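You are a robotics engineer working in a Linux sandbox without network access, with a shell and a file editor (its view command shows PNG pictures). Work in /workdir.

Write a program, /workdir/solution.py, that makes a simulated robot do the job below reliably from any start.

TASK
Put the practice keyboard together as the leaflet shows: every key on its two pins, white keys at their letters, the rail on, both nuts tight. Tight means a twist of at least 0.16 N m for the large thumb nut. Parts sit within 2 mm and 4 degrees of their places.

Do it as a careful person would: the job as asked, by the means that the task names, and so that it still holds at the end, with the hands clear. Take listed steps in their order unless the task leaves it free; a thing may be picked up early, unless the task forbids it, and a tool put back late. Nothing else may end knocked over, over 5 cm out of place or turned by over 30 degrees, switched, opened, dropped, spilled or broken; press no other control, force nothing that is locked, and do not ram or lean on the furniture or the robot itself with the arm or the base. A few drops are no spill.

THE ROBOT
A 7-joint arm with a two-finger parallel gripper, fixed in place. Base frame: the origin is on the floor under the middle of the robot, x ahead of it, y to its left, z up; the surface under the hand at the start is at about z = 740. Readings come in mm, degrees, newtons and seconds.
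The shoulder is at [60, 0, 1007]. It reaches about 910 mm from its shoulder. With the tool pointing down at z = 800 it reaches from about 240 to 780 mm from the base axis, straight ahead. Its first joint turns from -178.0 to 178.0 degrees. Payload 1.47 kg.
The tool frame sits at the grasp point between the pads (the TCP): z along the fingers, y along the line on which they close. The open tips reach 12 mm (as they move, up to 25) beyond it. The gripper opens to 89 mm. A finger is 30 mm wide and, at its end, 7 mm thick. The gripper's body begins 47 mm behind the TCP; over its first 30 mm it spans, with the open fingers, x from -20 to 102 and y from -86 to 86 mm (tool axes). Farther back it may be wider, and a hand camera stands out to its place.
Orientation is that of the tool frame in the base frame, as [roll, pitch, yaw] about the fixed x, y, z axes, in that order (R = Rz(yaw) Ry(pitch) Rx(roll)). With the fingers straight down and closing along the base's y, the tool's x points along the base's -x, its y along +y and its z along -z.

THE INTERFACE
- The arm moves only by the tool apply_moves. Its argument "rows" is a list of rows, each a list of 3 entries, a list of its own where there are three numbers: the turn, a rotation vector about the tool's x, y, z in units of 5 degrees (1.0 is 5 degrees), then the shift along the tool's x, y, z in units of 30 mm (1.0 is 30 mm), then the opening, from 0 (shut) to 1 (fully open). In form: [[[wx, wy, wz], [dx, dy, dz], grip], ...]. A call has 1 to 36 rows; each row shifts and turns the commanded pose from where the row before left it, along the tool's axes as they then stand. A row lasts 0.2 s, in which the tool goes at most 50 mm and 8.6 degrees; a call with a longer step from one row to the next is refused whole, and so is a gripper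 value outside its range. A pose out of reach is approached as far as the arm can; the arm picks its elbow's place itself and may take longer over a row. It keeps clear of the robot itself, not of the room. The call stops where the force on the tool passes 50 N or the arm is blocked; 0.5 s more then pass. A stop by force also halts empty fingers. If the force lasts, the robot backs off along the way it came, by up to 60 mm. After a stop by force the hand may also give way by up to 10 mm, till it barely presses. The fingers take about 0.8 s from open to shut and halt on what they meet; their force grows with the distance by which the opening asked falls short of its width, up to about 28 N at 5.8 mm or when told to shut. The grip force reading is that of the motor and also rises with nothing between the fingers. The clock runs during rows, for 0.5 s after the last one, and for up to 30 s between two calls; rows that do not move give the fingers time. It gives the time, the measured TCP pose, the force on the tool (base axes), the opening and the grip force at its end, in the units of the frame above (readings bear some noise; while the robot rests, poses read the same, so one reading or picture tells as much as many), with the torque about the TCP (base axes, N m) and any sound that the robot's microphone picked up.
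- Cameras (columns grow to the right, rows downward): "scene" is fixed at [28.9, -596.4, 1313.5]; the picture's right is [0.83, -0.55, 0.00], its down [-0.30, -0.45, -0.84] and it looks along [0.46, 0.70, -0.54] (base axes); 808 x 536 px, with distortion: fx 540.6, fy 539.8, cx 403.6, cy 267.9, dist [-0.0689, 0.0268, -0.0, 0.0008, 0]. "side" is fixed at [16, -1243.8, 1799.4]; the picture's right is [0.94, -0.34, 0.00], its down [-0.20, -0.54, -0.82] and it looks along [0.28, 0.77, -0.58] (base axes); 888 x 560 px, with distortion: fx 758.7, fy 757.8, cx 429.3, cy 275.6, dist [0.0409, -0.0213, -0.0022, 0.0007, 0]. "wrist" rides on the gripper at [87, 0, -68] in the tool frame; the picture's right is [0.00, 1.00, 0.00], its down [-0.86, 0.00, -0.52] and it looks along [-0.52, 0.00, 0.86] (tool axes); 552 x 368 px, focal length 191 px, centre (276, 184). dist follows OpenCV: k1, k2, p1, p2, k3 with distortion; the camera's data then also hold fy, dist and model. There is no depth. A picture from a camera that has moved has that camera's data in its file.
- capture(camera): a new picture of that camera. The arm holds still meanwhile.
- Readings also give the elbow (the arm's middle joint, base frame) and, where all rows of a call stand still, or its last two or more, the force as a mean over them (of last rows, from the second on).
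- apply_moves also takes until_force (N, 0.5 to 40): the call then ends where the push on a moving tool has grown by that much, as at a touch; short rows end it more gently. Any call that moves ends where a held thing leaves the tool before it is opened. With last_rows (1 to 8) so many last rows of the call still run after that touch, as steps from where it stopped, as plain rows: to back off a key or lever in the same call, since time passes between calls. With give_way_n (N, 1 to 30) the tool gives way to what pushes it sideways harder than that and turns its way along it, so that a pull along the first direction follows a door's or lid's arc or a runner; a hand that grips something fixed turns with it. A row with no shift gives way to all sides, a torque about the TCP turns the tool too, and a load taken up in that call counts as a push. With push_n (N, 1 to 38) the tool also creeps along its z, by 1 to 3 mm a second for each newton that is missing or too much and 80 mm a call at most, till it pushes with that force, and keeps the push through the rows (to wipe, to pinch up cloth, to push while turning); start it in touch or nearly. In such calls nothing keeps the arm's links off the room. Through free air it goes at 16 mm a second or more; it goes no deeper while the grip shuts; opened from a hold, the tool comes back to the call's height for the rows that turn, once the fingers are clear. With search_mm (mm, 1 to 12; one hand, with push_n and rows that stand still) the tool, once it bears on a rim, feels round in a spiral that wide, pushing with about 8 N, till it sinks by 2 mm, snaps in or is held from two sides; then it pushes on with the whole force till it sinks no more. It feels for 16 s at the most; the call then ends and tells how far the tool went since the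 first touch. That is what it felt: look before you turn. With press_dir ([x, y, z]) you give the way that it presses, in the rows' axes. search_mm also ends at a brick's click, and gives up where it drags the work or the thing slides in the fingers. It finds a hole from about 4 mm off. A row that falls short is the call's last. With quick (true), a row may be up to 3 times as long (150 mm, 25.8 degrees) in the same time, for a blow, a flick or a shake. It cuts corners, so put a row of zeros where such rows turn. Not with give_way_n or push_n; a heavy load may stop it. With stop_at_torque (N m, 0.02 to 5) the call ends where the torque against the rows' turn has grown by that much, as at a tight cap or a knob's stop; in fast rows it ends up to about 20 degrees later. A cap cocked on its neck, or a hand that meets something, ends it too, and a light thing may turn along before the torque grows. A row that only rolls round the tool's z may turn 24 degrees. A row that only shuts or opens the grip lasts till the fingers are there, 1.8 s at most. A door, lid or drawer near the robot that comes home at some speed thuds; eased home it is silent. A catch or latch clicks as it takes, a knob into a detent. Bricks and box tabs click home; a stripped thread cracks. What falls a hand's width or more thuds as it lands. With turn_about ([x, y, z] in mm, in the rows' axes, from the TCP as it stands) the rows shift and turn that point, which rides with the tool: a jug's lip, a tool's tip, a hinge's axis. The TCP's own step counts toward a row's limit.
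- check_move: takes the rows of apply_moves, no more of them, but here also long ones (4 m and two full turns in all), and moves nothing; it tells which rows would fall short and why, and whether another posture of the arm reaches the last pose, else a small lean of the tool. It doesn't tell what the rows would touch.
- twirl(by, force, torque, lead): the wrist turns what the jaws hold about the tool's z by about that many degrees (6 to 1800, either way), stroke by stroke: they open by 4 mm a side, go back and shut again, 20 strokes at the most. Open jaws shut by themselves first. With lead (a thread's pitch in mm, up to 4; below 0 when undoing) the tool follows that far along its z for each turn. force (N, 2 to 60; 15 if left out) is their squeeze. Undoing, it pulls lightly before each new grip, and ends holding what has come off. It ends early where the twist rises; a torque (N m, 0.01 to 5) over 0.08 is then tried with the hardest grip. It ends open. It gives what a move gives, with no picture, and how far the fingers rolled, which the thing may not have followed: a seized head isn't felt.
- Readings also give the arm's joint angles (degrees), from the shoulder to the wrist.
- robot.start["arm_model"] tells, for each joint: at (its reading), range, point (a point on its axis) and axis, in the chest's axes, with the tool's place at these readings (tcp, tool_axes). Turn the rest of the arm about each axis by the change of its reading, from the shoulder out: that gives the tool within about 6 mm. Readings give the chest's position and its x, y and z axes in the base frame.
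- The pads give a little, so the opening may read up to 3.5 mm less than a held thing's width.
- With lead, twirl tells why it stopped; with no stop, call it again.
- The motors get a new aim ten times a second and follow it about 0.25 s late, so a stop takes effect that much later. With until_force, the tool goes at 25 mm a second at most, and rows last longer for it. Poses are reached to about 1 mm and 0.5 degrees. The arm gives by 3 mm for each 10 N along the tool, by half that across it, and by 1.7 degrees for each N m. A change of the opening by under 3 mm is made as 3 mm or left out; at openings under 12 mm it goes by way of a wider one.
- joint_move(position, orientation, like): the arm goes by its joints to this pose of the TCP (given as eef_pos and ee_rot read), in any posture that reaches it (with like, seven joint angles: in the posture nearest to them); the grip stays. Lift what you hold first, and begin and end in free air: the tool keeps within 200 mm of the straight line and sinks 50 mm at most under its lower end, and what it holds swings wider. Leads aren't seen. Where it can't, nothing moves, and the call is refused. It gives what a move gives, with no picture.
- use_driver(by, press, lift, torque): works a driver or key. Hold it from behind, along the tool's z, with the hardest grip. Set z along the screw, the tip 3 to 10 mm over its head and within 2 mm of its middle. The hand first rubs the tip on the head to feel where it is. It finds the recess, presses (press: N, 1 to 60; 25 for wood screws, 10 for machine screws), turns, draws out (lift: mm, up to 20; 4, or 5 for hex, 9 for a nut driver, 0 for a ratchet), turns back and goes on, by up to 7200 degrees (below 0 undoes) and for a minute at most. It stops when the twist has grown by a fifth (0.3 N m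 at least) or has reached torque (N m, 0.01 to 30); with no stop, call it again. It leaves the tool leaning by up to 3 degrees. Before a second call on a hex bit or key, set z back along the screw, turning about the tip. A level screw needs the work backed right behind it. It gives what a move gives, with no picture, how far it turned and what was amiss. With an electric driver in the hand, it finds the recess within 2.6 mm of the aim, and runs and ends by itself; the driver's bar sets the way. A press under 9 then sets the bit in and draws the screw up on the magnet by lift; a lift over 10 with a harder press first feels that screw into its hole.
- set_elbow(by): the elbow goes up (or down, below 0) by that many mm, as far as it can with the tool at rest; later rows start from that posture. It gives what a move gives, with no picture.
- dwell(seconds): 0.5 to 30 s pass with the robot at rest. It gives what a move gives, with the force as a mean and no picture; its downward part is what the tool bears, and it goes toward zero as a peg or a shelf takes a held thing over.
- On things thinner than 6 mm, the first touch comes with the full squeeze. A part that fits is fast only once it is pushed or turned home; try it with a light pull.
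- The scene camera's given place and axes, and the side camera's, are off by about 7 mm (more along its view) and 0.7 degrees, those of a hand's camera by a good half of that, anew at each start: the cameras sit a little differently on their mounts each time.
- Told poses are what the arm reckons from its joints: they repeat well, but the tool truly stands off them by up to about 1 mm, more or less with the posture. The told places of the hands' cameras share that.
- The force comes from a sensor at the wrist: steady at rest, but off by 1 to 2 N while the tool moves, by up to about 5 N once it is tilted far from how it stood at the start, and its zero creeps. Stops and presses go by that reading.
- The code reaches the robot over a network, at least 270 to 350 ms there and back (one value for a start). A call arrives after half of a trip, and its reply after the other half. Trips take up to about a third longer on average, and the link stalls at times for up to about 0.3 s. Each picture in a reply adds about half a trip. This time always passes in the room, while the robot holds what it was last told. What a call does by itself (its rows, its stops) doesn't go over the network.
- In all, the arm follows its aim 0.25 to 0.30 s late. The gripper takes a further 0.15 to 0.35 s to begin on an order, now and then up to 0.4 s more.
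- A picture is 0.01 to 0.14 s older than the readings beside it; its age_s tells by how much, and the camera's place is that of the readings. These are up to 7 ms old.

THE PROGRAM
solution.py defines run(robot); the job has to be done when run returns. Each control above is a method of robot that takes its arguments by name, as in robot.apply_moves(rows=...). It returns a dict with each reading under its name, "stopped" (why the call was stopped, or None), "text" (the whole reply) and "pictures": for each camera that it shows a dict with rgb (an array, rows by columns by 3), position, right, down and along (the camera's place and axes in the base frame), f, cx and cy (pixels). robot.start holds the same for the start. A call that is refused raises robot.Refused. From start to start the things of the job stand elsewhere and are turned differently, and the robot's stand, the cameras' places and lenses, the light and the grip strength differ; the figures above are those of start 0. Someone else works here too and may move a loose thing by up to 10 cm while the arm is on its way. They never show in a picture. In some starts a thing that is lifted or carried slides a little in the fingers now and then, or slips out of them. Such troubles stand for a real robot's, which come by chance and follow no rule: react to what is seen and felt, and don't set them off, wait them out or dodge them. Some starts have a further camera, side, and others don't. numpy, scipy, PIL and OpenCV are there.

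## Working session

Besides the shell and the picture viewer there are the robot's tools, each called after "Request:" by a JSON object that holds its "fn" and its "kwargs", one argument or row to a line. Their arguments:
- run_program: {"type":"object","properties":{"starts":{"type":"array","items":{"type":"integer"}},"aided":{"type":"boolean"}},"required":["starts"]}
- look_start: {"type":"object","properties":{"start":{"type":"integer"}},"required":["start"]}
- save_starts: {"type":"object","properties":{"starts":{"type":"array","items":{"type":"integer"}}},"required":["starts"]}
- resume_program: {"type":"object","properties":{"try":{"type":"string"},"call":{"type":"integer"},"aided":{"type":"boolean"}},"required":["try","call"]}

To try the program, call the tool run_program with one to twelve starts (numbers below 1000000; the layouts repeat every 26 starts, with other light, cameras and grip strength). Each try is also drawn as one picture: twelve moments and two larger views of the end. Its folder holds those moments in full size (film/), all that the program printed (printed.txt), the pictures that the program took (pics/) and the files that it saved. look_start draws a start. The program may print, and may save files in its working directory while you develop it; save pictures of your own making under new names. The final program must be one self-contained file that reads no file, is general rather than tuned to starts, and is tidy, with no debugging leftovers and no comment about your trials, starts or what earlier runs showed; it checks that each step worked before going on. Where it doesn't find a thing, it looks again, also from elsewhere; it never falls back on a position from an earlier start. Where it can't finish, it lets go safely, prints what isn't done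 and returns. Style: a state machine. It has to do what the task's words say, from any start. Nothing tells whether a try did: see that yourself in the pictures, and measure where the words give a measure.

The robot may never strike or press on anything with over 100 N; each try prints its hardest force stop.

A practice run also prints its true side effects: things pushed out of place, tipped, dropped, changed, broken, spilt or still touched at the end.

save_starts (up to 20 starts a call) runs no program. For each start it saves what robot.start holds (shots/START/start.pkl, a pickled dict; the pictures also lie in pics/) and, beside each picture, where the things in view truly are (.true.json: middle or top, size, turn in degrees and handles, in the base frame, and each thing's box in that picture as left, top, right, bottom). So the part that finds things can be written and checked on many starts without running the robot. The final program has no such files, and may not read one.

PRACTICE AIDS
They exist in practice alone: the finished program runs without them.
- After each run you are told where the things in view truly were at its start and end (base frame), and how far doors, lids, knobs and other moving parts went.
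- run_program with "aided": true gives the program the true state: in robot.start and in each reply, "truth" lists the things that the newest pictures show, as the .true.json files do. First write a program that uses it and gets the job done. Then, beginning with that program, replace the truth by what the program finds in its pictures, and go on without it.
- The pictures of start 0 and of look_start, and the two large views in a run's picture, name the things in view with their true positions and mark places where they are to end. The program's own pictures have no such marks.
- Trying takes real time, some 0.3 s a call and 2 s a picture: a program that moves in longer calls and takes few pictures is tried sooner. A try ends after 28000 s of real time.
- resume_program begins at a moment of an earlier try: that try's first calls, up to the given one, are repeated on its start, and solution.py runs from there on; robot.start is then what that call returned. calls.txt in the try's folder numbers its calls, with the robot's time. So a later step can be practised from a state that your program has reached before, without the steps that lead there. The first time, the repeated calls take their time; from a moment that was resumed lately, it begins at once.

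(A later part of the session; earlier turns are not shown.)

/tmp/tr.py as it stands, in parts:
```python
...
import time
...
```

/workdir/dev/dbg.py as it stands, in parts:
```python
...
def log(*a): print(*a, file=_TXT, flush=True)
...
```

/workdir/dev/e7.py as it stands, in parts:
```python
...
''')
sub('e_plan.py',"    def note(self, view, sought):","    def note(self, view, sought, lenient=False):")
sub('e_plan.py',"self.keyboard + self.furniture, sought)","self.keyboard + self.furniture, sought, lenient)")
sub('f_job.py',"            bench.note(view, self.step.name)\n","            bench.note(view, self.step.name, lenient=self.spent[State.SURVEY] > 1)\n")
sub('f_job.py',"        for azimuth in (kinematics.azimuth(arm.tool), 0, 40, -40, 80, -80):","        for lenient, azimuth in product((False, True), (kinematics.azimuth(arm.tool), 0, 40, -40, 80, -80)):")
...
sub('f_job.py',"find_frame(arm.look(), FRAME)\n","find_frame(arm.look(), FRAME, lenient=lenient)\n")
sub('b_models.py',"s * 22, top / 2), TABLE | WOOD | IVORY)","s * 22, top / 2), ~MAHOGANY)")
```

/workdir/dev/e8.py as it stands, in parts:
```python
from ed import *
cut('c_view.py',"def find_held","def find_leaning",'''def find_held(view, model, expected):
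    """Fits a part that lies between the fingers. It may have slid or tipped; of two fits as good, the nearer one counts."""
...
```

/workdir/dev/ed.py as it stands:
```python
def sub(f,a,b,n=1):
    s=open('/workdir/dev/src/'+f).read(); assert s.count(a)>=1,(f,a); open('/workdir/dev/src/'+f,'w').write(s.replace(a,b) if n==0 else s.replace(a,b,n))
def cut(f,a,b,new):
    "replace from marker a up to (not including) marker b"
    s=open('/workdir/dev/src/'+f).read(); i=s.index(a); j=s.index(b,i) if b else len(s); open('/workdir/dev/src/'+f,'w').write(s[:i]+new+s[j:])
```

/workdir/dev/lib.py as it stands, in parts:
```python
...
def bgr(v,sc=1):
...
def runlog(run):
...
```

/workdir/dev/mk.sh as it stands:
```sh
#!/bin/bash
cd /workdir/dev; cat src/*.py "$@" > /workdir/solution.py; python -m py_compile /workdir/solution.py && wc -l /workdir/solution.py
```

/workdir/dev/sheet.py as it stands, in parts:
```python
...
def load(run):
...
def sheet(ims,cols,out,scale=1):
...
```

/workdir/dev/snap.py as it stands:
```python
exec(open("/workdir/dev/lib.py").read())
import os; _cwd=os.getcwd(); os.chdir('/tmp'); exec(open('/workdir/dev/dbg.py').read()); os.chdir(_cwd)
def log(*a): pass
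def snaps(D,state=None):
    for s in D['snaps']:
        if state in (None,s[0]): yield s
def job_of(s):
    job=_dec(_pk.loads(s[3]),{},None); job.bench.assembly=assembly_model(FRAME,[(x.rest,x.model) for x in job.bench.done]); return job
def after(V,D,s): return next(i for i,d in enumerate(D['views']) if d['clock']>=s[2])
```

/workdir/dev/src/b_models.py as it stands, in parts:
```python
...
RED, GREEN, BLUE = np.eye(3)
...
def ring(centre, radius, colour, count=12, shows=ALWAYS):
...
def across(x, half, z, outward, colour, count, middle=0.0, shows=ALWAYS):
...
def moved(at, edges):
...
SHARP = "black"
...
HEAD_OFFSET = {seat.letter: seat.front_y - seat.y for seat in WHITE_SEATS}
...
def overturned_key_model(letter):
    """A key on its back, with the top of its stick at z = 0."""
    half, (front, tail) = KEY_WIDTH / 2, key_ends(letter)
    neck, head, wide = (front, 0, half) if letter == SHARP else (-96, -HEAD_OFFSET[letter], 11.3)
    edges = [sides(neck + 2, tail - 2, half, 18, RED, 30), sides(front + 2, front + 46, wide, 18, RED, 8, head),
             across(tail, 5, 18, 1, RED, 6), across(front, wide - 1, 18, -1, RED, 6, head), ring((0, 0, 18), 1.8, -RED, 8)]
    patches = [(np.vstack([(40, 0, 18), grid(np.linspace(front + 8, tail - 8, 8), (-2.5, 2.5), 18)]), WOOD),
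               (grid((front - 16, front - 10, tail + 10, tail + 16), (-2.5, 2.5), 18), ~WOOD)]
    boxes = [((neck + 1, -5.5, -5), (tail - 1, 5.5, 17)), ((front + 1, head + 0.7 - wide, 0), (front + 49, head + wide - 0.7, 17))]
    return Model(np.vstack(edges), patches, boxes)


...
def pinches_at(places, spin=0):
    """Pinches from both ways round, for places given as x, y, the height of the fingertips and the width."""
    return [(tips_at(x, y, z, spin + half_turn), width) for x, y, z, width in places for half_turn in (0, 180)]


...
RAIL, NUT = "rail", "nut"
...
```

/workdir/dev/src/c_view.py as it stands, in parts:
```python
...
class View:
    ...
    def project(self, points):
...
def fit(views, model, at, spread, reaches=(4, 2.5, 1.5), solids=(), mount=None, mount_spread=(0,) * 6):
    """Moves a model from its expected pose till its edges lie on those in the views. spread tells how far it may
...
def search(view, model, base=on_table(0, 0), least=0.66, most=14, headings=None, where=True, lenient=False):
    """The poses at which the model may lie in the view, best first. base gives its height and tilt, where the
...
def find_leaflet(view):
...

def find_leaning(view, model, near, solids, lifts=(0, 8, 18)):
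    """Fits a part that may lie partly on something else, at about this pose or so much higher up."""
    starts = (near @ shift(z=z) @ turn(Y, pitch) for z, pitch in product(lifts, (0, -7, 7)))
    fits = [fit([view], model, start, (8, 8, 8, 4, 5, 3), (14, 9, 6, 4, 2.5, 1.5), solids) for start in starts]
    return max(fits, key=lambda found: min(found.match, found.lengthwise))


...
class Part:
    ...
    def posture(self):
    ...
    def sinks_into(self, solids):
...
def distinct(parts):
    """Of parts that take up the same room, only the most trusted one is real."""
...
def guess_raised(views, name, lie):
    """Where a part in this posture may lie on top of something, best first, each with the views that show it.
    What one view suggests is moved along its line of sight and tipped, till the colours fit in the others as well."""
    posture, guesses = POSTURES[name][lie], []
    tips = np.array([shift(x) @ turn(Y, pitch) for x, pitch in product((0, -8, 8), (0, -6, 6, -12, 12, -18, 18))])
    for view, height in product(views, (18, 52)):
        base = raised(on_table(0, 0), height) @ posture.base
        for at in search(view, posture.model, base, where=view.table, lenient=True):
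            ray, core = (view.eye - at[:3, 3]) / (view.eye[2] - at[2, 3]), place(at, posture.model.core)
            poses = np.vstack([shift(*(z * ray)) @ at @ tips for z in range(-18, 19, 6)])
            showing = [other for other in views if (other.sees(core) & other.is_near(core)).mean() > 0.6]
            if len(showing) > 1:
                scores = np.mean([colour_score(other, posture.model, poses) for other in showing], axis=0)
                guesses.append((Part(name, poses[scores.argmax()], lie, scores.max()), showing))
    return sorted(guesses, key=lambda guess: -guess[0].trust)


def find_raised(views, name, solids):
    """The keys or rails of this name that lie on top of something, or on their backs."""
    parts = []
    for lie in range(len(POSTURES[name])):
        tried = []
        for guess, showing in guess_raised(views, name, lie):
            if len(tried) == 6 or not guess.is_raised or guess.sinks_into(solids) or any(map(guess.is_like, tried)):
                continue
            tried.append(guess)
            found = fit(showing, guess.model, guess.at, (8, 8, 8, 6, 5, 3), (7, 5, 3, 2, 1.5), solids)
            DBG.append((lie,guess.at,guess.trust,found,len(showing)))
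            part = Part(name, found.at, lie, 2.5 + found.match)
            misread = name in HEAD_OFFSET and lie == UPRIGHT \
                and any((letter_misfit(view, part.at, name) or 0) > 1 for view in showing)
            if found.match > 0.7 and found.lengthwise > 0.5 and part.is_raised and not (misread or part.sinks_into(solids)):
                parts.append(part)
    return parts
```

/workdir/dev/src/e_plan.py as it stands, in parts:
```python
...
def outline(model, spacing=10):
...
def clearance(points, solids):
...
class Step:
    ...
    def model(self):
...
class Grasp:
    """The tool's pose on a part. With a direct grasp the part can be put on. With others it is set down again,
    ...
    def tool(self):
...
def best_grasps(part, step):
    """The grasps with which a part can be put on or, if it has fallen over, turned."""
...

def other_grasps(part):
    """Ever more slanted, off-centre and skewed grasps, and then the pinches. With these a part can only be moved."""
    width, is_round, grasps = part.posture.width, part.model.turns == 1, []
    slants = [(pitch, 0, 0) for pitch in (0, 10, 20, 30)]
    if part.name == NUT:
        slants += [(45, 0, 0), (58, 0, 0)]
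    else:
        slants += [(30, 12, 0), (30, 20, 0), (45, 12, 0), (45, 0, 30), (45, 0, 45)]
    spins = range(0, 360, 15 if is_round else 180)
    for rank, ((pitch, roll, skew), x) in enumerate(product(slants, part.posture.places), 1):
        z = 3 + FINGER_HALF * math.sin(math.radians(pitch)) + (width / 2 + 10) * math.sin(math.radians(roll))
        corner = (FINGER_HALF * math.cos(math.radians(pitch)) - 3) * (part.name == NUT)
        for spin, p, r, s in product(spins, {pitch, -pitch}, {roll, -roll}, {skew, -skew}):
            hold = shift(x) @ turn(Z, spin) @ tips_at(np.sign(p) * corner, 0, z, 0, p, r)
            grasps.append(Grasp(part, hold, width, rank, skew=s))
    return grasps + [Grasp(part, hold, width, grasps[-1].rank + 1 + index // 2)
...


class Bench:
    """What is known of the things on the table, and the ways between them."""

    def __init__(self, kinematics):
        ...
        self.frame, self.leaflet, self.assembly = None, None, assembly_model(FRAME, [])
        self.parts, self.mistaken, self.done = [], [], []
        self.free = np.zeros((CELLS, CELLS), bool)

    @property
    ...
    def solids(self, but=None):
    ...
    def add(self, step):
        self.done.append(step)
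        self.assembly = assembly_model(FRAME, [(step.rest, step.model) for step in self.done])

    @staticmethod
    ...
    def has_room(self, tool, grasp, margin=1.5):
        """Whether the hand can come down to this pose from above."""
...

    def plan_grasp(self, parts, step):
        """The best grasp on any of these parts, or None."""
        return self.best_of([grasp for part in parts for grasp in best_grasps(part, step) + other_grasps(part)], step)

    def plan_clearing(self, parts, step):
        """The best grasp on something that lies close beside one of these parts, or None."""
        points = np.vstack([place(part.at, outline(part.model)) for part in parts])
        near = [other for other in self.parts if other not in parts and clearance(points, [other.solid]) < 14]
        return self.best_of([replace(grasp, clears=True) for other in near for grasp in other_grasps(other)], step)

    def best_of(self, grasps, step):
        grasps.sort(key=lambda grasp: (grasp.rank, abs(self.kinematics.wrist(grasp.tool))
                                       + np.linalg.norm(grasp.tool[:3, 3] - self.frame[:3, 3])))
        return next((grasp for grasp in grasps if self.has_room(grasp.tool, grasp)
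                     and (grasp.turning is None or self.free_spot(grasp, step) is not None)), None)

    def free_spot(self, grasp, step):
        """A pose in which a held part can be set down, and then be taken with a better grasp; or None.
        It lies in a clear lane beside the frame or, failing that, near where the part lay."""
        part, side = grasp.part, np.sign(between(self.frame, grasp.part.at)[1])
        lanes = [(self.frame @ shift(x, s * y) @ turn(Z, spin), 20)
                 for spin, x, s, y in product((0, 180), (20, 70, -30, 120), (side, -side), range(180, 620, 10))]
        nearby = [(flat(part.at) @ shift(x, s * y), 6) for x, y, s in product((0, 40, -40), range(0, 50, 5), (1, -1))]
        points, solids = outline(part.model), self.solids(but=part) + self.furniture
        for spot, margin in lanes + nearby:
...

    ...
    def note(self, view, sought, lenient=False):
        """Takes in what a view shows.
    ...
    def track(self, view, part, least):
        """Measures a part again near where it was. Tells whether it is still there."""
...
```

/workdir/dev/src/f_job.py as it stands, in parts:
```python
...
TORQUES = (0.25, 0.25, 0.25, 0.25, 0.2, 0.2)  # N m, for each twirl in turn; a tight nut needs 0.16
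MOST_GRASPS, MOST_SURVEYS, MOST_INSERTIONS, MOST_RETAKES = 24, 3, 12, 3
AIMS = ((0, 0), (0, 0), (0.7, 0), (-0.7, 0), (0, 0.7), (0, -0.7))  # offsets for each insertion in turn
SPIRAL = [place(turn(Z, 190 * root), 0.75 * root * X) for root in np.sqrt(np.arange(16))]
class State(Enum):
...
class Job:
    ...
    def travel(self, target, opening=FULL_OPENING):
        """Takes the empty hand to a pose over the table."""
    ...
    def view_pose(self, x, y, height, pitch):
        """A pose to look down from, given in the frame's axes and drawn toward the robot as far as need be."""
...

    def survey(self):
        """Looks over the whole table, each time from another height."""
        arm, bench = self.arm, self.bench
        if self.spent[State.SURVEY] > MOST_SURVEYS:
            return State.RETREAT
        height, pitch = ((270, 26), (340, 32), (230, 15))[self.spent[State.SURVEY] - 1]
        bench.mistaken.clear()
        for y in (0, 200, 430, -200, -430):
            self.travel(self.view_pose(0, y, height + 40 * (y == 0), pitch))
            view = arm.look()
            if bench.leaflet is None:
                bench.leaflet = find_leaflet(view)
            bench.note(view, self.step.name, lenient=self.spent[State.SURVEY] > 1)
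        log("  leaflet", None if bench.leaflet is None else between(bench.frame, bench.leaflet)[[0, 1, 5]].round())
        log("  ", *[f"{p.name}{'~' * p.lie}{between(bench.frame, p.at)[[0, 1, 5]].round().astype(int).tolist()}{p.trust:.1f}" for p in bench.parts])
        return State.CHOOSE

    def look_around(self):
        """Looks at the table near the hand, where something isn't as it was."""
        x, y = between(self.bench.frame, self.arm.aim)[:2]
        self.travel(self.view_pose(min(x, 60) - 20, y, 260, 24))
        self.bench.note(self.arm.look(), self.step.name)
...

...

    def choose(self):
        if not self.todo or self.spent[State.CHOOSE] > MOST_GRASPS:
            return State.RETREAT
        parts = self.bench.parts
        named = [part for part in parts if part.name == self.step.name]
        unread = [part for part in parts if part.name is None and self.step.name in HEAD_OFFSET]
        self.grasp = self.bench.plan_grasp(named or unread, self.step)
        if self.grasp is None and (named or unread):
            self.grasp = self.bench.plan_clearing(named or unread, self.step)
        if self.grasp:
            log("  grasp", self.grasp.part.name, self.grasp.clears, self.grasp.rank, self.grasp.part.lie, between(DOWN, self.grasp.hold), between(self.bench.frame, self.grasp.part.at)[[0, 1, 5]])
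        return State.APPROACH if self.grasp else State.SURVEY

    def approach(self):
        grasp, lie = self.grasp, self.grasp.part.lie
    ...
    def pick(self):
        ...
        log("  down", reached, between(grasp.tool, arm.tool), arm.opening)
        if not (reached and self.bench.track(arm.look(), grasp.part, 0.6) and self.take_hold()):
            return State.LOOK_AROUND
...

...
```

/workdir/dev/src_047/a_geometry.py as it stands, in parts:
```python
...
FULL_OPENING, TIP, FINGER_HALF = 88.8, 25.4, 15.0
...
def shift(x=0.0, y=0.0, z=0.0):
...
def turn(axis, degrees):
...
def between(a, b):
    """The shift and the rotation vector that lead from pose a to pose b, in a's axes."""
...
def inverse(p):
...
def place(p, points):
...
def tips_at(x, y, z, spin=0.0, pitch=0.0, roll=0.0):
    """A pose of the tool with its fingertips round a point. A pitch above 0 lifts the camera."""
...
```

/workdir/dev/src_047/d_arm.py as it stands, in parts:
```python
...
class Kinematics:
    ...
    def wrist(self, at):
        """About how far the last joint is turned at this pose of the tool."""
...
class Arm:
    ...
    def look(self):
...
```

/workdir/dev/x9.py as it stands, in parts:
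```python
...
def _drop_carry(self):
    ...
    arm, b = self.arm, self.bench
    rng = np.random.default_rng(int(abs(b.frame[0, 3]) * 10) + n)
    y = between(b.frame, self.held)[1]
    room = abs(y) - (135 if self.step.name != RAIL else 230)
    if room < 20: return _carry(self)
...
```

```bash
cd /workdir/dev; python - <<'EOF'
from ed import *
sub('c_view.py','search(view, posture.model, base, where=view.table, lenient=True)','search(view, posture.model, base, 0.7, 30, where=view.table)')
sub('c_view.py','len(tried) == 6','len(tried) == 4')
EOF
python /tmp/tr.py 048_start320 048_start60 048_start61 048_start64 | grep -v "^   " | cut -c1-170
```

```text
048_start320 50 black 40.7s 16 [(2, [-60, 67, 56, -6, 2, 48], 3.46)]
048_start320 55 black 38.7s 16 [(1, [-59, 67, 57, -4, -7, -132], 3.49)]
048_start320 60 black 36.2s 16 [(2, [-59, 67, 56, -5, 3, 48], 3.49)]
048_start60 69 black 28.6s 16 [(0, [-129, 324, 24, 0, -3, -8], 3.45)]
048_start60 74 black 33.8s 16 [(0, [-129, 324, 25, 1, -3, -8], 3.45)]
048_start60 81 black 24.4s 16 [(0, [-129, 323, 24, 0, -3, -8], 3.39)]
048_start61 40 black 36.0s 16 []
048_start61 52 black 45.3s 16 [(3, [-84, 118, 11, -3, 2, 4], 3.41)]
048_start61 60 black 23.0s 16 [(3, [-84, 118, 10, -1, 2, 4], 3.39)]
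048_start64 72 D 19.4s 10 [(0, [20, 141, 27, -1, 2, -1], 3.42)]
048_start64 79 D 27.0s 15 [(0, [20, 142, 27, 0, 2, -1], 3.44)]
048_start64 84 D 18.6s 10 [(0, [20, 141, 27, -1, 2, -1], 3.39)]
```

```bash
cd /workdir/dev; python - <<'EOF'
from ed import *
sub('c_view.py','''            DBG.append((lie,guess.at,guess.trust,found,len(showing)))
''','')
sub('c_view.py','''            if found.match > 0.7 and found.lengthwise > 0.5 and part.is_raised and not (misread or part.sinks_into(solids)):
''','''            fits = found.match > 0.7 and found.lengthwise > 0.5
            if fits and part.is_raised and not (misread or part.sinks_into(solids)):
''')
sub('c_view.py','''def find_leaning(view, model, near, solids, lifts=(0, 8, 18)):
    """Fits a part that may lie partly on something else, at about this pose or so much higher up."""
    starts = (near @ shift(z=z) @ turn(Y, pitch) for z, pitch in product(lifts, (0, -7, 7)))''','''def find_leaning(view, model, near, solids):
    """Fits a part that may lie partly on something else, near the pose at which it seems to lie."""
    starts = (near @ shift(z=z) @ turn(Y, pitch) for z, pitch in product((0, 8, 18), (0, -7, 7)))''')
sub('b_models.py','''             across(tail, 5, 18, 1, RED, 6), across(front, wide - 1, 18, -1, RED, 6, head), ring((0, 0, 18), 1.8, -RED, 8)]''','''             across(tail, 5, 18, 1, RED, 6), across(front, wide - 1, 18, -1, RED, 6, head),
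             ring((0, 0, 18), 1.8, -RED, 8)]''')
sub('b_models.py','''(tail - 1, 5.5, 17)), ((front + 1''','''(tail - 1, 5.5, 17)),
             ((front + 1''')
sub('e_plan.py','''        self.parts, self.mistaken, self.done = [], [], []
''','''        self.parts, self.mistaken, self.done = [], [], []
        self.blocked = []  # poses of the tool that it could not come down to
''')
cut('e_plan.py','    def best_of','    def free_spot','''    def best_of(self, grasps, step):
        """The best of these grasps that can be made, or None. What lies on top of other things comes first."""
        def order(grasp):
            way = abs(self.kinematics.wrist(grasp.tool)) + np.linalg.norm(grasp.tool[:3, 3] - self.frame[:3, 3])
            return not grasp.part.is_raised, grasp.rank, way

        for grasp in sorted(grasps, key=order):
            if all(np.abs(between(tool, grasp.tool)).max() > 4 for tool in self.blocked) \\
                    and self.has_room(grasp.tool, grasp) \\
                    and (grasp.turning is None or self.free_spot(grasp, step) is not None):
                return grasp
        return None

''')
sub('e_plan.py','for spin, x, s, y in product((0, 180), (20, 70, -30, 120), (side, -side), range(180, 620, 10))]','for spin, s, x, y in product((0, 180), (side, -side), (20, 70, -30, 120), range(180, 620, 10))]')
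sub('f_job.py','MOST_GRASPS, MOST_SURVEYS, MOST_INSERTIONS, MOST_RETAKES = 24, 3, 12, 3\n','MOST_GRASPS, MOST_INSERTIONS, MOST_RETAKES = 32, 12, 3\nSURVEYS = ((270, 26), (340, 32), (230, 15), (300, 22))  # the height and the pitch for each survey in turn\n')
cut('f_job.py','    def survey','    def look_around','''    def survey(self):
        """Looks over the whole table, each time from another height. From the second time on it is less strict
        about colours, and also looks on top of things."""
        bench, count, views = self.bench, self.spent[State.SURVEY], []
        if count > len(SURVEYS):
            return State.RETREAT
        height, pitch = SURVEYS[count - 1]
        bench.mistaken.clear()
        bench.blocked.clear()
        for y in (0, 200, 430, -200, -430):
            self.travel(self.view_pose(0, y, height + 40 * (y == 0), pitch))
            views.append(self.arm.look())
            if bench.leaflet is None:
                bench.leaflet = find_leaflet(views[-1])
            bench.note(views[-1], self.step.name, lenient=count > 1)
        if count > 1 and self.step.name != NUT:
            bench.parts = distinct(bench.parts + find_raised(views, self.step.name, bench.keyboard + bench.furniture))
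        log("  ", *[f"{p.name}{'~' * p.lie}{'^' * int(p.is_raised)}{between(bench.frame, p.at)[[0, 1, 5]].round().astype(int).tolist()}{p.trust:.1f}" for p in bench.parts])
        return State.CHOOSE

''')
cut('f_job.py','    def choose','        if self.grasp:\n','''    def choose(self):
        """Picks a grasp on the part that is needed, or else on what is in its way. If there are fewer parts of its
        kind than there should be, they are first looked for."""
        if not self.todo or self.spent[State.CHOOSE] > MOST_GRASPS:
            return State.RETREAT
        bench, step = self.bench, self.step
        parts = [part for part in bench.parts if part.name == step.name]
        if not parts and step.name in HEAD_OFFSET:
            parts = [part for part in bench.parts if part.name is None]
        needed = sum(later.name == step.name for later in self.todo) if self.spent[State.SURVEY] < 2 else 1
        if len(parts) < needed:
            return State.SURVEY
        self.grasp = bench.plan_grasp(parts, step) or bench.plan_clearing(parts, step)
''')
sub('f_job.py','''        if not (reached and self.bench.track(''','''        if not reached:
            self.bench.blocked.append(grasp.tool)
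        if not (reached and self.bench.track(''')
sub('e_plan.py','''        self.done.append(step)
''','''        self.done.append(step)
        self.blocked.clear()
''')
EOF
sed -n '/def choose/,/def approach/p' src/f_job.py; python - <<'EOF'
exec(open('/workdir/dev/snap.py').read())
for r in sorted(glob.glob('/workdir/runs/039_*')):
    D=pickle.load(open(r+'/log.pkl','rb')); out=[]
    for s in D['snaps']:
        if s[0]=='CHOOSE':
            j=job_of(s)
            if j.todo:
                n=sum(p.name==j.step.name for p in j.bench.parts); k=sum(t.name==j.step.name for t in j.todo)
                if n!=k: out.append(f'{j.step.name}:{n}/{k}')
    print(r[-7:],*out)
EOF
sed -i 's/abs(b.frame\[0, 3\]) \* 10) + n)/abs(b.frame[0, 3]) * 10) + n + 1000)/; s/else 230)/else 230) + 60 * (rng.random() < 0.25)/' x9.py; ./mk.sh dbg.py x9.py
```

```text
    def choose(self):
        """Picks a grasp on the part that is needed, or else on what is in its way. If there are fewer parts of its
        kind than there should be, they are first looked for."""
        if not self.todo or self.spent[State.CHOOSE] > MOST_GRASPS:
            return State.RETREAT
        bench, step = self.bench, self.step
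        parts = [part for part in bench.parts if part.name == step.name]
        if not parts and step.name in HEAD_OFFSET:
            parts = [part for part in bench.parts if part.name is None]
        needed = sum(later.name == step.name for later in self.todo) if self.spent[State.SURVEY] < 2 else 1
        if len(parts) < needed:
            return State.SURVEY
        self.grasp = bench.plan_grasp(parts, step) or bench.plan_clearing(parts, step)
        if self.grasp:
            log("  grasp", self.grasp.part.name, self.grasp.clears, self.grasp.rank, self.grasp.part.lie, between(DOWN, self.grasp.hold), between(self.bench.frame, self.grasp.part.at)[[0, 1, 5]])
        return State.APPROACH if self.grasp else State.SURVEY

    def approach(self):
start27
start28
start29 rail:0/1 rail:0/1
start30 rail:0/1 rail:0/1 rail:0/1 rail:0/1
start31
start37
start38
start43
start46 rail:0/1 rail:0/1
start47
start48 black:0/1
start51
1796 /workdir/solution.py
```

```bash
cd /workdir/dev; cat > mres.py <<'EOF'
# mres.py RUN:CALL ... -> solution that resumes at whichever snapshot matches the clock, and runs till all keys of that kind are on
import sys,pickle,base64,subprocess
T=[]
for a in sys.argv[1:]:
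    r,c=a.split(':'); S=pickle.load(open(f'/workdir/runs/{r}/log.pkl','rb'))['snaps']
    s=[x for x in S if x[1]>=int(c)][0]; T.append((s[2],(s[0],s[1],base64.b64encode(s[3])))); print(r,s[:3])
open('/tmp/res_tail.py','w').write(f'''
_ALL = {T!r}
_run0 = run
def run(robot):
    global _RESUME
    _RESUME = min(_ALL, key=lambda t: abs(t[0] - robot.start["clock"]))[1]
    _run0(robot)
def experiment(job):
    job.todo = [s for s in job.todo if s.name == job.step.name]
    job.run(State[_RESUME[0]])
''')
subprocess.run(['/workdir/dev/mk.sh','dbg.py','/tmp/res_tail.py'])
EOF
for s in 60 64; do grep -A2 DROP ../runs/048_start$s/log.txt | grep "^#" | tail -1; done; python mres.py 048_start320:161 048_start61:167 048_start60:$(grep -A2 DROP ../runs/048_start60/log.txt | grep "^#" | tail -1 | sed 's/#\([0-9]*\).*/\1/') 048_start64:$(grep -A2 DROP ../runs/048_start64/log.txt | grep "^#" | tail -1 | sed 's/#\([0-9]*\).*/\1/')
```

```text
#156 301s LOOK_AROUND black
#329 668s LOOK_AROUND D
1780 /workdir/solution.py
048_start320 ('LOOK_AROUND', 161, 317.1)
048_start61 ('CHOOSE', 167, 329.4)
048_start60 ('LOOK_AROUND', 156, 300.9)
048_start64 ('LOOK_AROUND', 329, 667.7)
```

Request:
{"fn": "resume_program", "kwargs": {
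  "try": "048_start320",
  "call": 161,
  "aided": true
}}

```text
start 320: the program ran to its end; ended at 656 s after 131 calls; force stops 0; side effects: none; picture: runs/049_start320/film.png
truly, at the start (base frame, mm): key frame middle [386.0, 336.0, 779.0], turned -50.0 degrees; white c key middle [530.0, 132.0, 753.0], turned -48.0 degrees; black key middle [197.0, 427.0, 755.0], turned -46.0 degrees; white d key middle [30.0, 710.0, 753.0], turned -65.0 degrees; black key middle [671.0, 0.0, 755.0], turned -27.0 degrees; white e key middle [122.0, 542.0, 753.0], turned -46.0 degrees; white f key middle [610.0, 58.0, 753.0], turned -50.0 degrees; black key middle [466.0, 199.0, 755.0], turned -43.0 degrees; white g key middle [258.0, 427.0, 753.0], turned -43.0 degrees; black key middle [561.0, 99.0, 755.0], turned -43.0 degrees; white a key middle [502.0, 169.0, 753.0], turned -45.0 degrees; black key middle [37.0, 556.0, 755.0], turned -56.0 degrees; white b key middle [172.0, 501.0, 753.0], turned -37.0 degrees; key stop rail middle [334.0, 631.0, 747.0], turned -38.0 degrees; large thumb nut middle [709.0, 222.0, 746.0], turned 91.0 degrees; large thumb nut middle [696.0, 274.0, 746.0], turned -136.0 degrees
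truly, at the end (base frame, mm): key frame middle [386.0, 336.0, 779.0], turned -50.0 degrees; white c key middle [530.0, 132.0, 753.0], turned -48.0 degrees; black key middle [430.0, 327.0, 783.0], turned -50.0 degrees; white d key middle [30.0, 710.0, 753.0], turned -65.0 degrees; black key middle [413.0, 348.0, 783.0], turned -50.0 degrees; white e key middle [121.0, 542.0, 753.0], turned -46.0 degrees; white f key middle [610.0, 58.0, 753.0], turned -50.0 degrees; black key middle [369.0, 401.0, 783.0], turned -50.0 degrees; white g key middle [258.0, 426.0, 753.0], turned -43.0 degrees; black key middle [387.0, 379.0, 783.0], turned -50.0 degrees; white a key middle [502.0, 169.0, 753.0], turned -45.0 degrees; black key middle [447.0, 307.0, 783.0], turned -50.0 degrees; white b key middle [172.0, 501.0, 753.0], turned -37.0 degrees; key stop rail middle [340.0, 637.0, 747.0], turned -43.0 degrees; large thumb nut middle [709.0, 222.0, 746.0], turned 91.0 degrees; large thumb nut middle [696.0, 274.0, 746.0], turned -136.0 degrees
```

Request:
{"fn": "resume_program", "kwargs": {
  "try": "048_start61",
  "call": 167,
  "aided": true
}}

```text
start 61: the program ran to its end; ended at 545 s after 61 calls; force stops 0; side effects: none; picture: runs/050_start61/film.png
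truly, at the start (base frame, mm): key frame middle [408.0, 379.0, 779.0], turned -49.0 degrees; white c key middle [612.0, 194.0, 753.0], turned -49.0 degrees; black key middle [231.0, 458.0, 755.0], turned -45.0 degrees; white d key middle [156.0, 694.0, 753.0], turned -44.0 degrees; black key middle [724.0, 32.0, 755.0], turned -68.0 degrees; white e key middle [172.0, 566.0, 753.0], turned -45.0 degrees; white f key middle [688.0, 147.0, 753.0], turned -48.0 degrees; black key middle [544.0, 309.0, 755.0], turned -48.0 degrees; white g key middle [281.0, 459.0, 753.0], turned -45.0 degrees; black key middle [621.0, 139.0, 755.0], turned -46.0 degrees; white a key middle [522.0, 175.0, 753.0], turned -47.0 degrees; black key middle [145.0, 628.0, 755.0], turned -47.0 degrees; white b key middle [234.0, 534.0, 753.0], turned -45.0 degrees; key stop rail middle [337.0, 675.0, 747.0], turned -46.0 degrees; large thumb nut middle [733.0, 384.0, 746.0], turned 102.0 degrees; large thumb nut middle [672.0, 337.0, 746.0], turned 41.0 degrees
truly, at the end (base frame, mm): key frame middle [408.0, 379.0, 779.0], turned -49.0 degrees; white c key middle [612.0, 194.0, 753.0], turned -49.0 degrees; black key middle [266.0, 416.0, 760.0], turned 138.0 degrees; white d key middle [156.0, 694.0, 753.0], turned -44.0 degrees; black key middle [435.0, 392.0, 783.0], turned -49.0 degrees; white e key middle [172.0, 566.0, 753.0], turned -45.0 degrees; white f key middle [688.0, 147.0, 753.0], turned -48.0 degrees; black key middle [389.0, 444.0, 783.0], turned -49.0 degrees; white g key middle [281.0, 459.0, 753.0], turned -46.0 degrees; black key middle [408.0, 423.0, 783.0], turned -49.0 degrees; white a key middle [522.0, 175.0, 753.0], turned -47.0 degrees; black key middle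 [453.0, 371.0, 783.0], turned -49.0 degrees; white b key middle [234.0, 534.0, 753.0], turned -45.0 degrees; key stop rail middle [337.0, 675.0, 747.0], turned -46.0 degrees; large thumb nut middle [733.0, 384.0, 746.0], turned 102.0 degrees; large thumb nut middle [672.0, 337.0, 746.0], turned 41.0 degrees
Not done: black key
```

Request:
{"fn": "resume_program", "kwargs": {
  "try": "048_start60",
  "call": 156,
  "aided": true
}}

```text
start 60: the program ran to its end; ended at 717 s after 154 calls; force stops 0; side effects: none; picture: runs/051_start60/film.png
truly, at the start (base frame, mm): key frame middle [386.0, 336.0, 779.0], turned -50.0 degrees; white c key middle [530.0, 132.0, 753.0], turned -48.0 degrees; black key middle [197.0, 427.0, 755.0], turned -46.0 degrees; white d key middle [30.0, 710.0, 753.0], turned -65.0 degrees; black key middle [671.0, 1.0, 755.0], turned -27.0 degrees; white e key middle [122.0, 542.0, 753.0], turned -46.0 degrees; white f key middle [610.0, 59.0, 753.0], turned -50.0 degrees; black key middle [466.0, 199.0, 755.0], turned -43.0 degrees; white g key middle [258.0, 427.0, 753.0], turned -43.0 degrees; black key middle [561.0, 99.0, 755.0], turned -43.0 degrees; white a key middle [502.0, 169.0, 753.0], turned -45.0 degrees; black key middle [37.0, 556.0, 755.0], turned -56.0 degrees; white b key middle [172.0, 501.0, 753.0], turned -37.0 degrees; key stop rail middle [334.0, 631.0, 747.0], turned -38.0 degrees; large thumb nut middle [709.0, 222.0, 746.0], turned 91.0 degrees; large thumb nut middle [696.0, 274.0, 746.0], turned -136.0 degrees
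truly, at the end (base frame, mm): key frame middle [386.0, 336.0, 779.0], turned -50.0 degrees; white c key middle [530.0, 132.0, 753.0], turned -48.0 degrees; black key middle [447.0, 306.0, 783.0], turned -50.0 degrees; white d key middle [30.0, 710.0, 753.0], turned -65.0 degrees; black key middle [413.0, 347.0, 783.0], turned -50.0 degrees; white e key middle [122.0, 542.0, 753.0], turned -46.0 degrees; white f key middle [610.0, 59.0, 753.0], turned -50.0 degrees; black key middle [368.0, 400.0, 783.0], turned -50.0 degrees; white g key middle [245.0, 444.0, 753.0], turned -41.0 degrees; black key middle [386.0, 379.0, 783.0], turned -50.0 degrees; white a key middle [502.0, 169.0, 753.0], turned -45.0 degrees; black key middle [430.0, 327.0, 783.0], turned -50.0 degrees; white b key middle [172.0, 501.0, 753.0], turned -37.0 degrees; key stop rail middle [334.0, 631.0, 747.0], turned -38.0 degrees; large thumb nut middle [709.0, 222.0, 746.0], turned 91.0 degrees; large thumb nut middle [696.0, 274.0, 746.0], turned -136.0 degrees
```

Request:
{"fn": "resume_program", "kwargs": {
  "try": "048_start64",
  "call": 329,
  "aided": true
}}

```text
start 64: the program ran to its end; ended at 816 s after 58 calls; force stops 0; side effects: none; picture: runs/052_start64/film.png
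truly, at the start (base frame, mm): key frame middle [377.0, 347.0, 779.0], turned -48.0 degrees; white c key middle [544.0, 154.0, 753.0], turned -45.0 degrees; black key middle [264.0, 511.0, 755.0], turned -42.0 degrees; white d key middle [86.0, 777.0, 753.0], turned -53.0 degrees; black key middle [779.0, 98.0, 755.0], turned -41.0 degrees; white e key middle [172.0, 568.0, 753.0], turned -47.0 degrees; white f key middle [651.0, 91.0, 753.0], turned -46.0 degrees; black key middle [521.0, 272.0, 755.0], turned -39.0 degrees; white g key middle [283.0, 458.0, 753.0], turned -45.0 degrees; black key middle [653.0, 165.0, 755.0], turned -49.0 degrees; white a key middle [564.0, 248.0, 753.0], turned -45.0 degrees; black key middle [159.0, 644.0, 755.0], turned -54.0 degrees; white b key middle [220.0, 538.0, 753.0], turned -42.0 degrees; key stop rail middle [348.0, 669.0, 747.0], turned -48.0 degrees; large thumb nut middle [595.0, 415.0, 746.0], turned -100.0 degrees; large thumb nut middle [693.0, 279.0, 746.0], turned -54.0 degrees
truly, at the end (base frame, mm): key frame middle [377.0, 347.0, 779.0], turned -48.0 degrees; white c key middle [332.0, 401.0, 781.0], turned -48.0 degrees; black key middle [403.0, 360.0, 783.0], turned -48.0 degrees; white d key middle [348.0, 384.0, 781.0], turned -48.0 degrees; black key middle [421.0, 340.0, 783.0], turned -48.0 degrees; white e key middle [167.0, 599.0, 753.0], turned -54.0 degrees; white f key middle [651.0, 91.0, 753.0], turned -46.0 degrees; black key middle [357.0, 411.0, 783.0], turned -48.0 degrees; white g key middle [287.0, 454.0, 753.0], turned -47.0 degrees; black key middle [376.0, 390.0, 783.0], turned -48.0 degrees; white a key middle [564.0, 248.0, 753.0], turned -45.0 degrees; black key middle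 [439.0, 320.0, 783.0], turned -48.0 degrees; white b key middle [255.0, 500.0, 753.0], turned -48.0 degrees; key stop rail middle [348.0, 669.0, 747.0], turned -48.0 degrees; large thumb nut middle [595.0, 415.0, 746.0], turned -100.0 degrees; large thumb nut middle [693.0, 279.0, 746.0], turned -54.0 degrees
```

```bash
cd /workdir/dev; cat > /tmp/t2.py <<'EOF'
import sys; sys.path.insert(0,'/workdir/dev')
exec(open('/workdir/dev/snap.py').read())
V,D=runlog('050_start61')
for s in [s for s in D['snaps'] if s[0]=='SURVEY'][1:4]:
  i=after(V,D,s); job=job_of(s); b=job.bench; W=V[i:i+5]; print(i)
  for lie in (1,2,3):
    G=[(k,g,sh) for k,(g,sh) in enumerate(guess_raised(W,SHARP,lie)) if abs(between(b.frame,g.at)[1]-122)<15 and abs(between(b.frame,g.at)[0]+80)<25][:1]
    for k,g,sh in G:
        F=[fit(sh,g.model,g.at@shift(z=9)@turn(X,r)@shift(z=-9),(8,8,8,12,5,3),(7,5,3,2,1.5),b.keyboard) for r in (0,-25,25)]
        print('  ',lie,k,between(b.frame,g.at).round(),round(float(g.trust),2),g.is_raised,g.sinks_into(b.keyboard),[f'{f.match:.2f}/{f.lengthwise:.2f}' for f in F],Rotation.from_matrix((inverse(b.frame)@max(F,key=lambda f:f.match).at)[:3,:3]).as_euler('xyz',degrees=True).round())
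ims=[]
for v in W[:3]:
    im=bgr(v,4); c=np.clip((v.project(place(b.frame,(-80,122,15)))*4).astype(int),300,1100); ims.append(np.ascontiguousarray(im[c[1]-300:c[1]+300,c[0]-200:c[0]+200]))
sheet(ims,3,'/workdir/v/a.png')
EOF
python /tmp/t2.py
```

```text
4
   1 66 [-60. 134.   6.   0.   0.  -1.] 0.56 False False ['0.40/0.27', '0.47/0.28', '0.45/0.38'] [-46.   6.  -2.]
   3 4 [ -74.  137.   10.  -15.   -1. -173.] 0.76 True False ['0.50/0.29', '0.46/0.23', '0.51/0.25'] [   1.   -9. -175.]
9
   1 105 [-58. 133.   6.   0.   6.  -2.] 0.45 True False ['0.35/0.31', '0.36/0.22', '0.40/0.39'] [42.  7. -3.]
   2 122 [-65. 131.   0.  27.  -2. 169.] 0.46 False False ['0.32/0.38', '0.32/0.27', '0.32/0.36'] [ -6. -19. 173.]
   3 0 [ -92.  134.   10.   -6.   -0. -179.] 0.75 True False ['0.44/0.43', '0.51/0.88', '0.44/0.42'] [ 54.  -6. 179.]
14
   1 101 [-60. 133.   6.   0.  -6.   0.] 0.51 False False ['0.39/0.33', '0.41/0.34', '0.37/0.30'] [-35.  -3.  -1.]
   2 148 [-84. 117.  34.  -9.   1. 172.] 0.36 True False ['0.22/0.19', '0.35/0.39', '0.24/0.21'] [-64.   5. 176.]
   3 4 [ -82.  133.   10.   -6.   -0. -180.] 0.74 True False ['0.48/0.55', '0.40/0.71', '0.47/0.52'] [  12.   -3. -180.]
```

View /workdir/v/a.png

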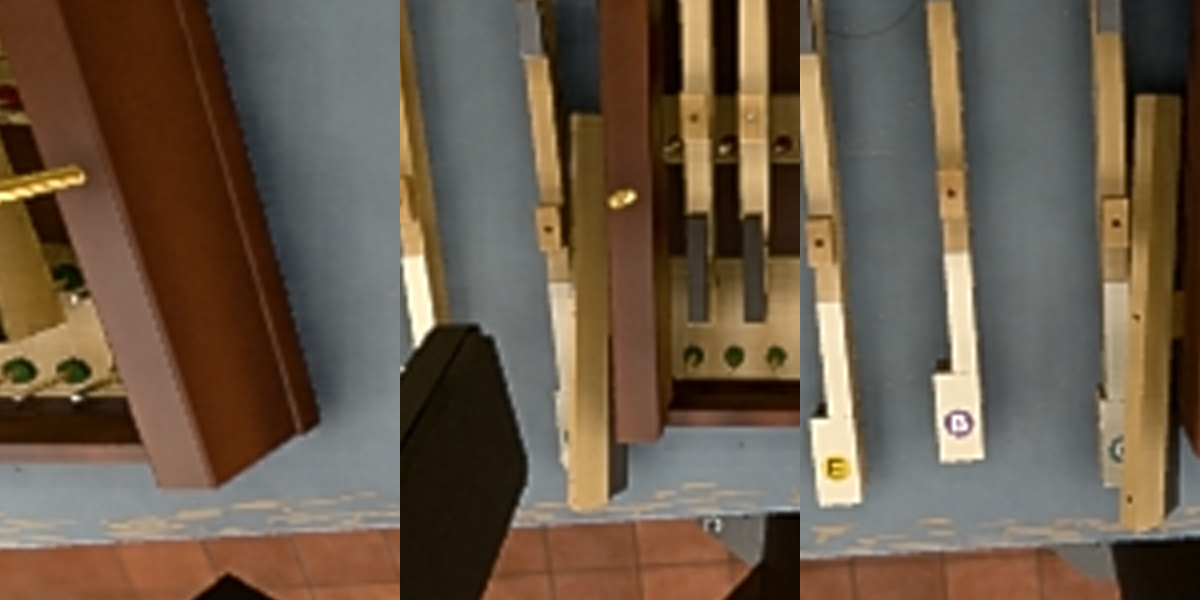

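```bash
cd /workdir/dev; python mres.py 048_start61:210
```

```text
1780 /workdir/solution.py
048_start61 ('LOOK_AROUND', 210, 424.0)
```

Request:
{"fn": "resume_program", "kwargs": {
  "try": "048_start61",
  "call": 210,
  "aided": true
}}

```text
start 61: the program ran to its end; ended at 718 s after 90 calls; force stops 0; side effects: none; picture: runs/053_start61/film.png
truly, at the start (base frame, mm): key frame middle [408.0, 379.0, 779.0], turned -49.0 degrees; white c key middle [612.0, 194.0, 753.0], turned -49.0 degrees; black key middle [231.0, 458.0, 755.0], turned -45.0 degrees; white d key middle [156.0, 694.0, 753.0], turned -44.0 degrees; black key middle [724.0, 32.0, 755.0], turned -68.0 degrees; white e key middle [172.0, 566.0, 753.0], turned -45.0 degrees; white f key middle [688.0, 147.0, 753.0], turned -48.0 degrees; black key middle [544.0, 309.0, 755.0], turned -48.0 degrees; white g key middle [281.0, 459.0, 753.0], turned -45.0 degrees; black key middle [621.0, 139.0, 755.0], turned -46.0 degrees; white a key middle [522.0, 175.0, 753.0], turned -47.0 degrees; black key middle [145.0, 628.0, 755.0], turned -47.0 degrees; white b key middle [234.0, 534.0, 753.0], turned -45.0 degrees; key stop rail middle [337.0, 675.0, 747.0], turned -46.0 degrees; large thumb nut middle [733.0, 384.0, 746.0], turned 102.0 degrees; large thumb nut middle [672.0, 337.0, 746.0], turned 41.0 degrees
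truly, at the end (base frame, mm): key frame middle [409.0, 380.0, 779.0], turned -49.0 degrees; white c key middle [612.0, 194.0, 753.0], turned -49.0 degrees; black key middle [268.0, 418.0, 753.0], turned 127.0 degrees; white d key middle [156.0, 694.0, 753.0], turned -44.0 degrees; black key middle [436.0, 392.0, 783.0], turned -49.0 degrees; white e key middle [172.0, 566.0, 753.0], turned -45.0 degrees; white f key middle [688.0, 147.0, 753.0], turned -48.0 degrees; black key middle [391.0, 445.0, 783.0], turned -49.0 degrees; white g key middle [536.0, 250.0, 753.0], turned -49.0 degrees; black key middle [409.0, 424.0, 783.0], turned -49.0 degrees; white a key middle [522.0, 175.0, 753.0], turned -47.0 degrees; black key middle [454.0, 372.0, 783.0], turned -49.0 degrees; white b key middle [234.0, 534.0, 753.0], turned -45.0 degrees; key stop rail middle [337.0, 675.0, 747.0], turned -46.0 degrees; large thumb nut middle [733.0, 384.0, 746.0], turned 102.0 degrees; large thumb nut middle [672.0, 337.0, 746.0], turned 41.0 degrees
Not done: black key
```

```bash
cd /workdir/dev; cat > st.sh <<'EOF'
#!/bin/bash
# st.sh RUN FROMPIC N : short story
awk -v a="$2" 'index($0,"[pic " a "]"){f=1} f' /workdir/runs/$1/log.txt | grep -vE "<apply|^  frame|^  rest|^  over|^  insert|leaflet|APPROACH|CHOOSE|PUT_ON|ALIGN|down True|PICK" | grep -vE "^   [a-zA-Z]+[~^]*\[" | cut -c1-110 | awk '/\[pic/{printf "%s",$0; next} {print}' | sed 's/  */ /g' | head -$3; echo
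EOF
chmod +x st.sh; ./st.sh 053_start61 0 45
```

```text
 [pic 0]#214 432s SURVEY black
 [pic 1] [pic 2] [pic 3] [pic 4] [pic 5]#229 476s SURVEY black
 [pic 6] [pic 7] [pic 8] [pic 9] [pic 10] grasp black False 44 3 [-77.96 0. -31.57 0. 45. -0. ] [-84.44 118.45 3.73]
 [pic 11] confirm 3:100/100/96 [ 0.33 -0.67 -0.03] 96
 [pic 12] track [-0.03 -1.79 -3.65] 0.98 0.85 88
 grip 29.6 27.3 [-2.9 -1. 10. ]
#253 588s LOOK_AROUND black
 [pic 13] grasp black False 5 0 [ 60. 0. -28.4 -0. 0. -180. ] [-130.82 124.19 176.2 ]
 [pic 14] confirm 0:65/42/28 [-0.14 -0.35 -0.05] 62
 leaning [-3.07 -0.27 6.19 0.25 13.13 -0.02] 0.58 0.5 56
#260 601s LOOK_AROUND black
 [pic 15]#264 607s SURVEY black
 [pic 16] [pic 17] [pic 18] [pic 19] [pic 20] grasp black False 29 3 [-71.93 -8.69 -36.71 -19.54 29.69 5.24] [-81.41 121.27 -3.78]
 [pic 21] confirm 3:73/100/41 [ 0. -0.3 -0.06] 65
 leaning [ -0.02 2.76 18.5 -2.27 -11.63 2.06] 0.76 0.9 60
#282 687s LOOK_AROUND black
 [pic 22] grasp black False 3 0 [ 30. 0. -28.4 -0. 0. -180. ] [-131.3 124.36 176.15]
 [pic 23] confirm 0:58/25/16 [ 0.83 -0.25 0.02] 56
 leaning [-4.11 -0.23 8.4 0.08 7.42 0. ] 0.83 0.58 80
#289 699s LOOK_AROUND black
 [pic 24] grasp black False 3 0 [ 30. 0. -28.4 -0. 0. -180. ] [-138.82 124.97 176.19]
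 [pic 25] confirm 0:55/25/10 [-9.94 -0.09 0.05] 53
 leaning [-5.38 -0.18 11.65 -0.13 -3.81 -0.03] 0.74 0.54 71
#296 711s LOOK_AROUND black
 [pic 26]#300 717s SURVEY black
#300 717s RETREAT black
```

```bash
cd /workdir/dev; python - <<'EOF'
from ed import *
cut('e_plan.py','def other_grasps','class Bench','''def slanted_grasps(part, slants):
    """For each slant, given as pitch, roll and skew, and each place along the part: a list of the grasps there."""
    width, groups = part.posture.width, []
    spins = range(0, 360, 15 if part.model.turns == 1 else 180)
    for (pitch, roll, skew), x in product(slants, part.posture.places):
        z = 3 + FINGER_HALF * math.sin(math.radians(pitch)) + (width / 2 + 10) * math.sin(math.radians(roll))
        corner = (FINGER_HALF * math.cos(math.radians(pitch)) - 3) * (part.name == NUT)
        groups.append([Grasp(part, shift(x) @ turn(Z, spin) @ tips_at(np.sign(p) * corner, 0, z, 0, p, r), width, skew=s)
                       for spin, p, r, s in product(spins, {pitch, -pitch}, {roll, -roll}, {skew, -skew})])
    return groups


def other_grasps(part, hemmed_in):
    """Ever more awkward grasps, with which a part can only be moved. Skewed ones need room beside it."""
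    groups = slanted_grasps(part, [(pitch, 0, 0) for pitch in (0, 10, 20, 30)])
    groups += [[Grasp(part, hold, width) for hold, width in pinch] for pinch in part.posture.pinches]
    if part.name == NUT:
        groups += slanted_grasps(part, [(45, 0, 0), (58, 0, 0)])
    else:
        groups += slanted_grasps(part, [(30, 12, 0), (30, 20, 0), (45, 12, 0)])
        groups += [] if hemmed_in else slanted_grasps(part, [(45, 0, 30), (45, 0, 45)])
    return [replace(grasp, rank=rank) for rank, group in enumerate(groups, 1) for grasp in group]


''')
sub('b_models.py','''    return [(tips_at(x, y, z, spin + half_turn), width) for x, y, z, width in places for half_turn in (0, 180)]''',
'''    return [[(tips_at(x, y, z, spin + half_turn), width) for half_turn in (0, 180)] for x, y, z, width in places]''')
sub('b_models.py','''    """Pinches from both ways round, for places given as x, y, the height of the fingertips and the width."""''',
'''    """For each place, given as x, y, the height of the fingertips and the width: the pinch from both ways round."""''')
cut('e_plan.py','    def plan_grasp','    def best_of','''    def plan_grasp(self, parts, step):
        """The best grasp on any of these parts, or None."""
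        grasps = []
        for part in parts:
            hemmed_in = clearance(place(part.at, outline(part.model)), self.solids(but=part)) < 14
            grasps += best_grasps(part, step) + other_grasps(part, hemmed_in)
        return self.best_of(grasps, step)

    def plan_clearing(self, parts, step):
        """The best grasp on something that lies close beside one of these parts, or None."""
        points = np.vstack([place(part.at, outline(part.model)) for part in parts])
        near = [other for other in self.parts if other not in parts and clearance(points, [other.solid]) < 14]
        return self.best_of([replace(grasp, clears=True) for other in near for grasp in other_grasps(other, True)], step)

''')
EOF
python mres.py 048_start61:210
```

```text
1789 /workdir/solution.py
048_start61 ('LOOK_AROUND', 210, 424.0)
```

Request:
{"fn": "resume_program", "kwargs": {
  "try": "048_start61",
  "call": 210,
  "aided": true
}}

```text
start 61: the program ran to its end; ended at 692 s after 107 calls; force stops 0; side effects: none; picture: runs/054_start61/film.png
truly, at the start (base frame, mm): key frame middle [408.0, 379.0, 779.0], turned -49.0 degrees; white c key middle [612.0, 194.0, 753.0], turned -49.0 degrees; black key middle [231.0, 458.0, 755.0], turned -45.0 degrees; white d key middle [156.0, 694.0, 753.0], turned -44.0 degrees; black key middle [724.0, 32.0, 755.0], turned -68.0 degrees; white e key middle [172.0, 566.0, 753.0], turned -45.0 degrees; white f key middle [688.0, 147.0, 753.0], turned -48.0 degrees; black key middle [544.0, 309.0, 755.0], turned -48.0 degrees; white g key middle [281.0, 459.0, 753.0], turned -45.0 degrees; black key middle [621.0, 139.0, 755.0], turned -46.0 degrees; white a key middle [522.0, 175.0, 753.0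], turned -47.0 degrees; black key middle [145.0, 628.0, 755.0], turned -47.0 degrees; white b key middle [234.0, 534.0, 753.0], turned -45.0 degrees; key stop rail middle [337.0, 675.0, 747.0], turned -46.0 degrees; large thumb nut middle [733.0, 384.0, 746.0], turned 102.0 degrees; large thumb nut middle [672.0, 337.0, 746.0], turned 41.0 degrees
truly, at the end (base frame, mm): key frame middle [408.0, 379.0, 779.0], turned -49.0 degrees; white c key middle [612.0, 194.0, 753.0], turned -49.0 degrees; black key middle [471.0, 351.0, 783.0], turned -49.0 degrees; white d key middle [156.0, 694.0, 753.0], turned -44.0 degrees; black key middle [435.0, 392.0, 783.0], turned -49.0 degrees; white e key middle [172.0, 566.0, 753.0], turned -45.0 degrees; white f key middle [688.0, 147.0, 753.0], turned -48.0 degrees; black key middle [389.0, 444.0, 783.0], turned -49.0 degrees; white g key middle [536.0, 250.0, 753.0], turned -49.0 degrees; black key middle [408.0, 423.0, 783.0], turned -49.0 degrees; white a key middle [522.0, 175.0, 753.0], turned -47.0 degrees; black key middle [453.0, 371.0, 783.0], turned -49.0 degrees; white b key middle [234.0, 534.0, 753.0], turned -45.0 degrees; key stop rail middle [337.0, 675.0, 747.0], turned -46.0 degrees; large thumb nut middle [733.0, 384.0, 746.0], turned 102.0 degrees; large thumb nut middle [672.0, 337.0, 746.0], turned 41.0 degrees
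```

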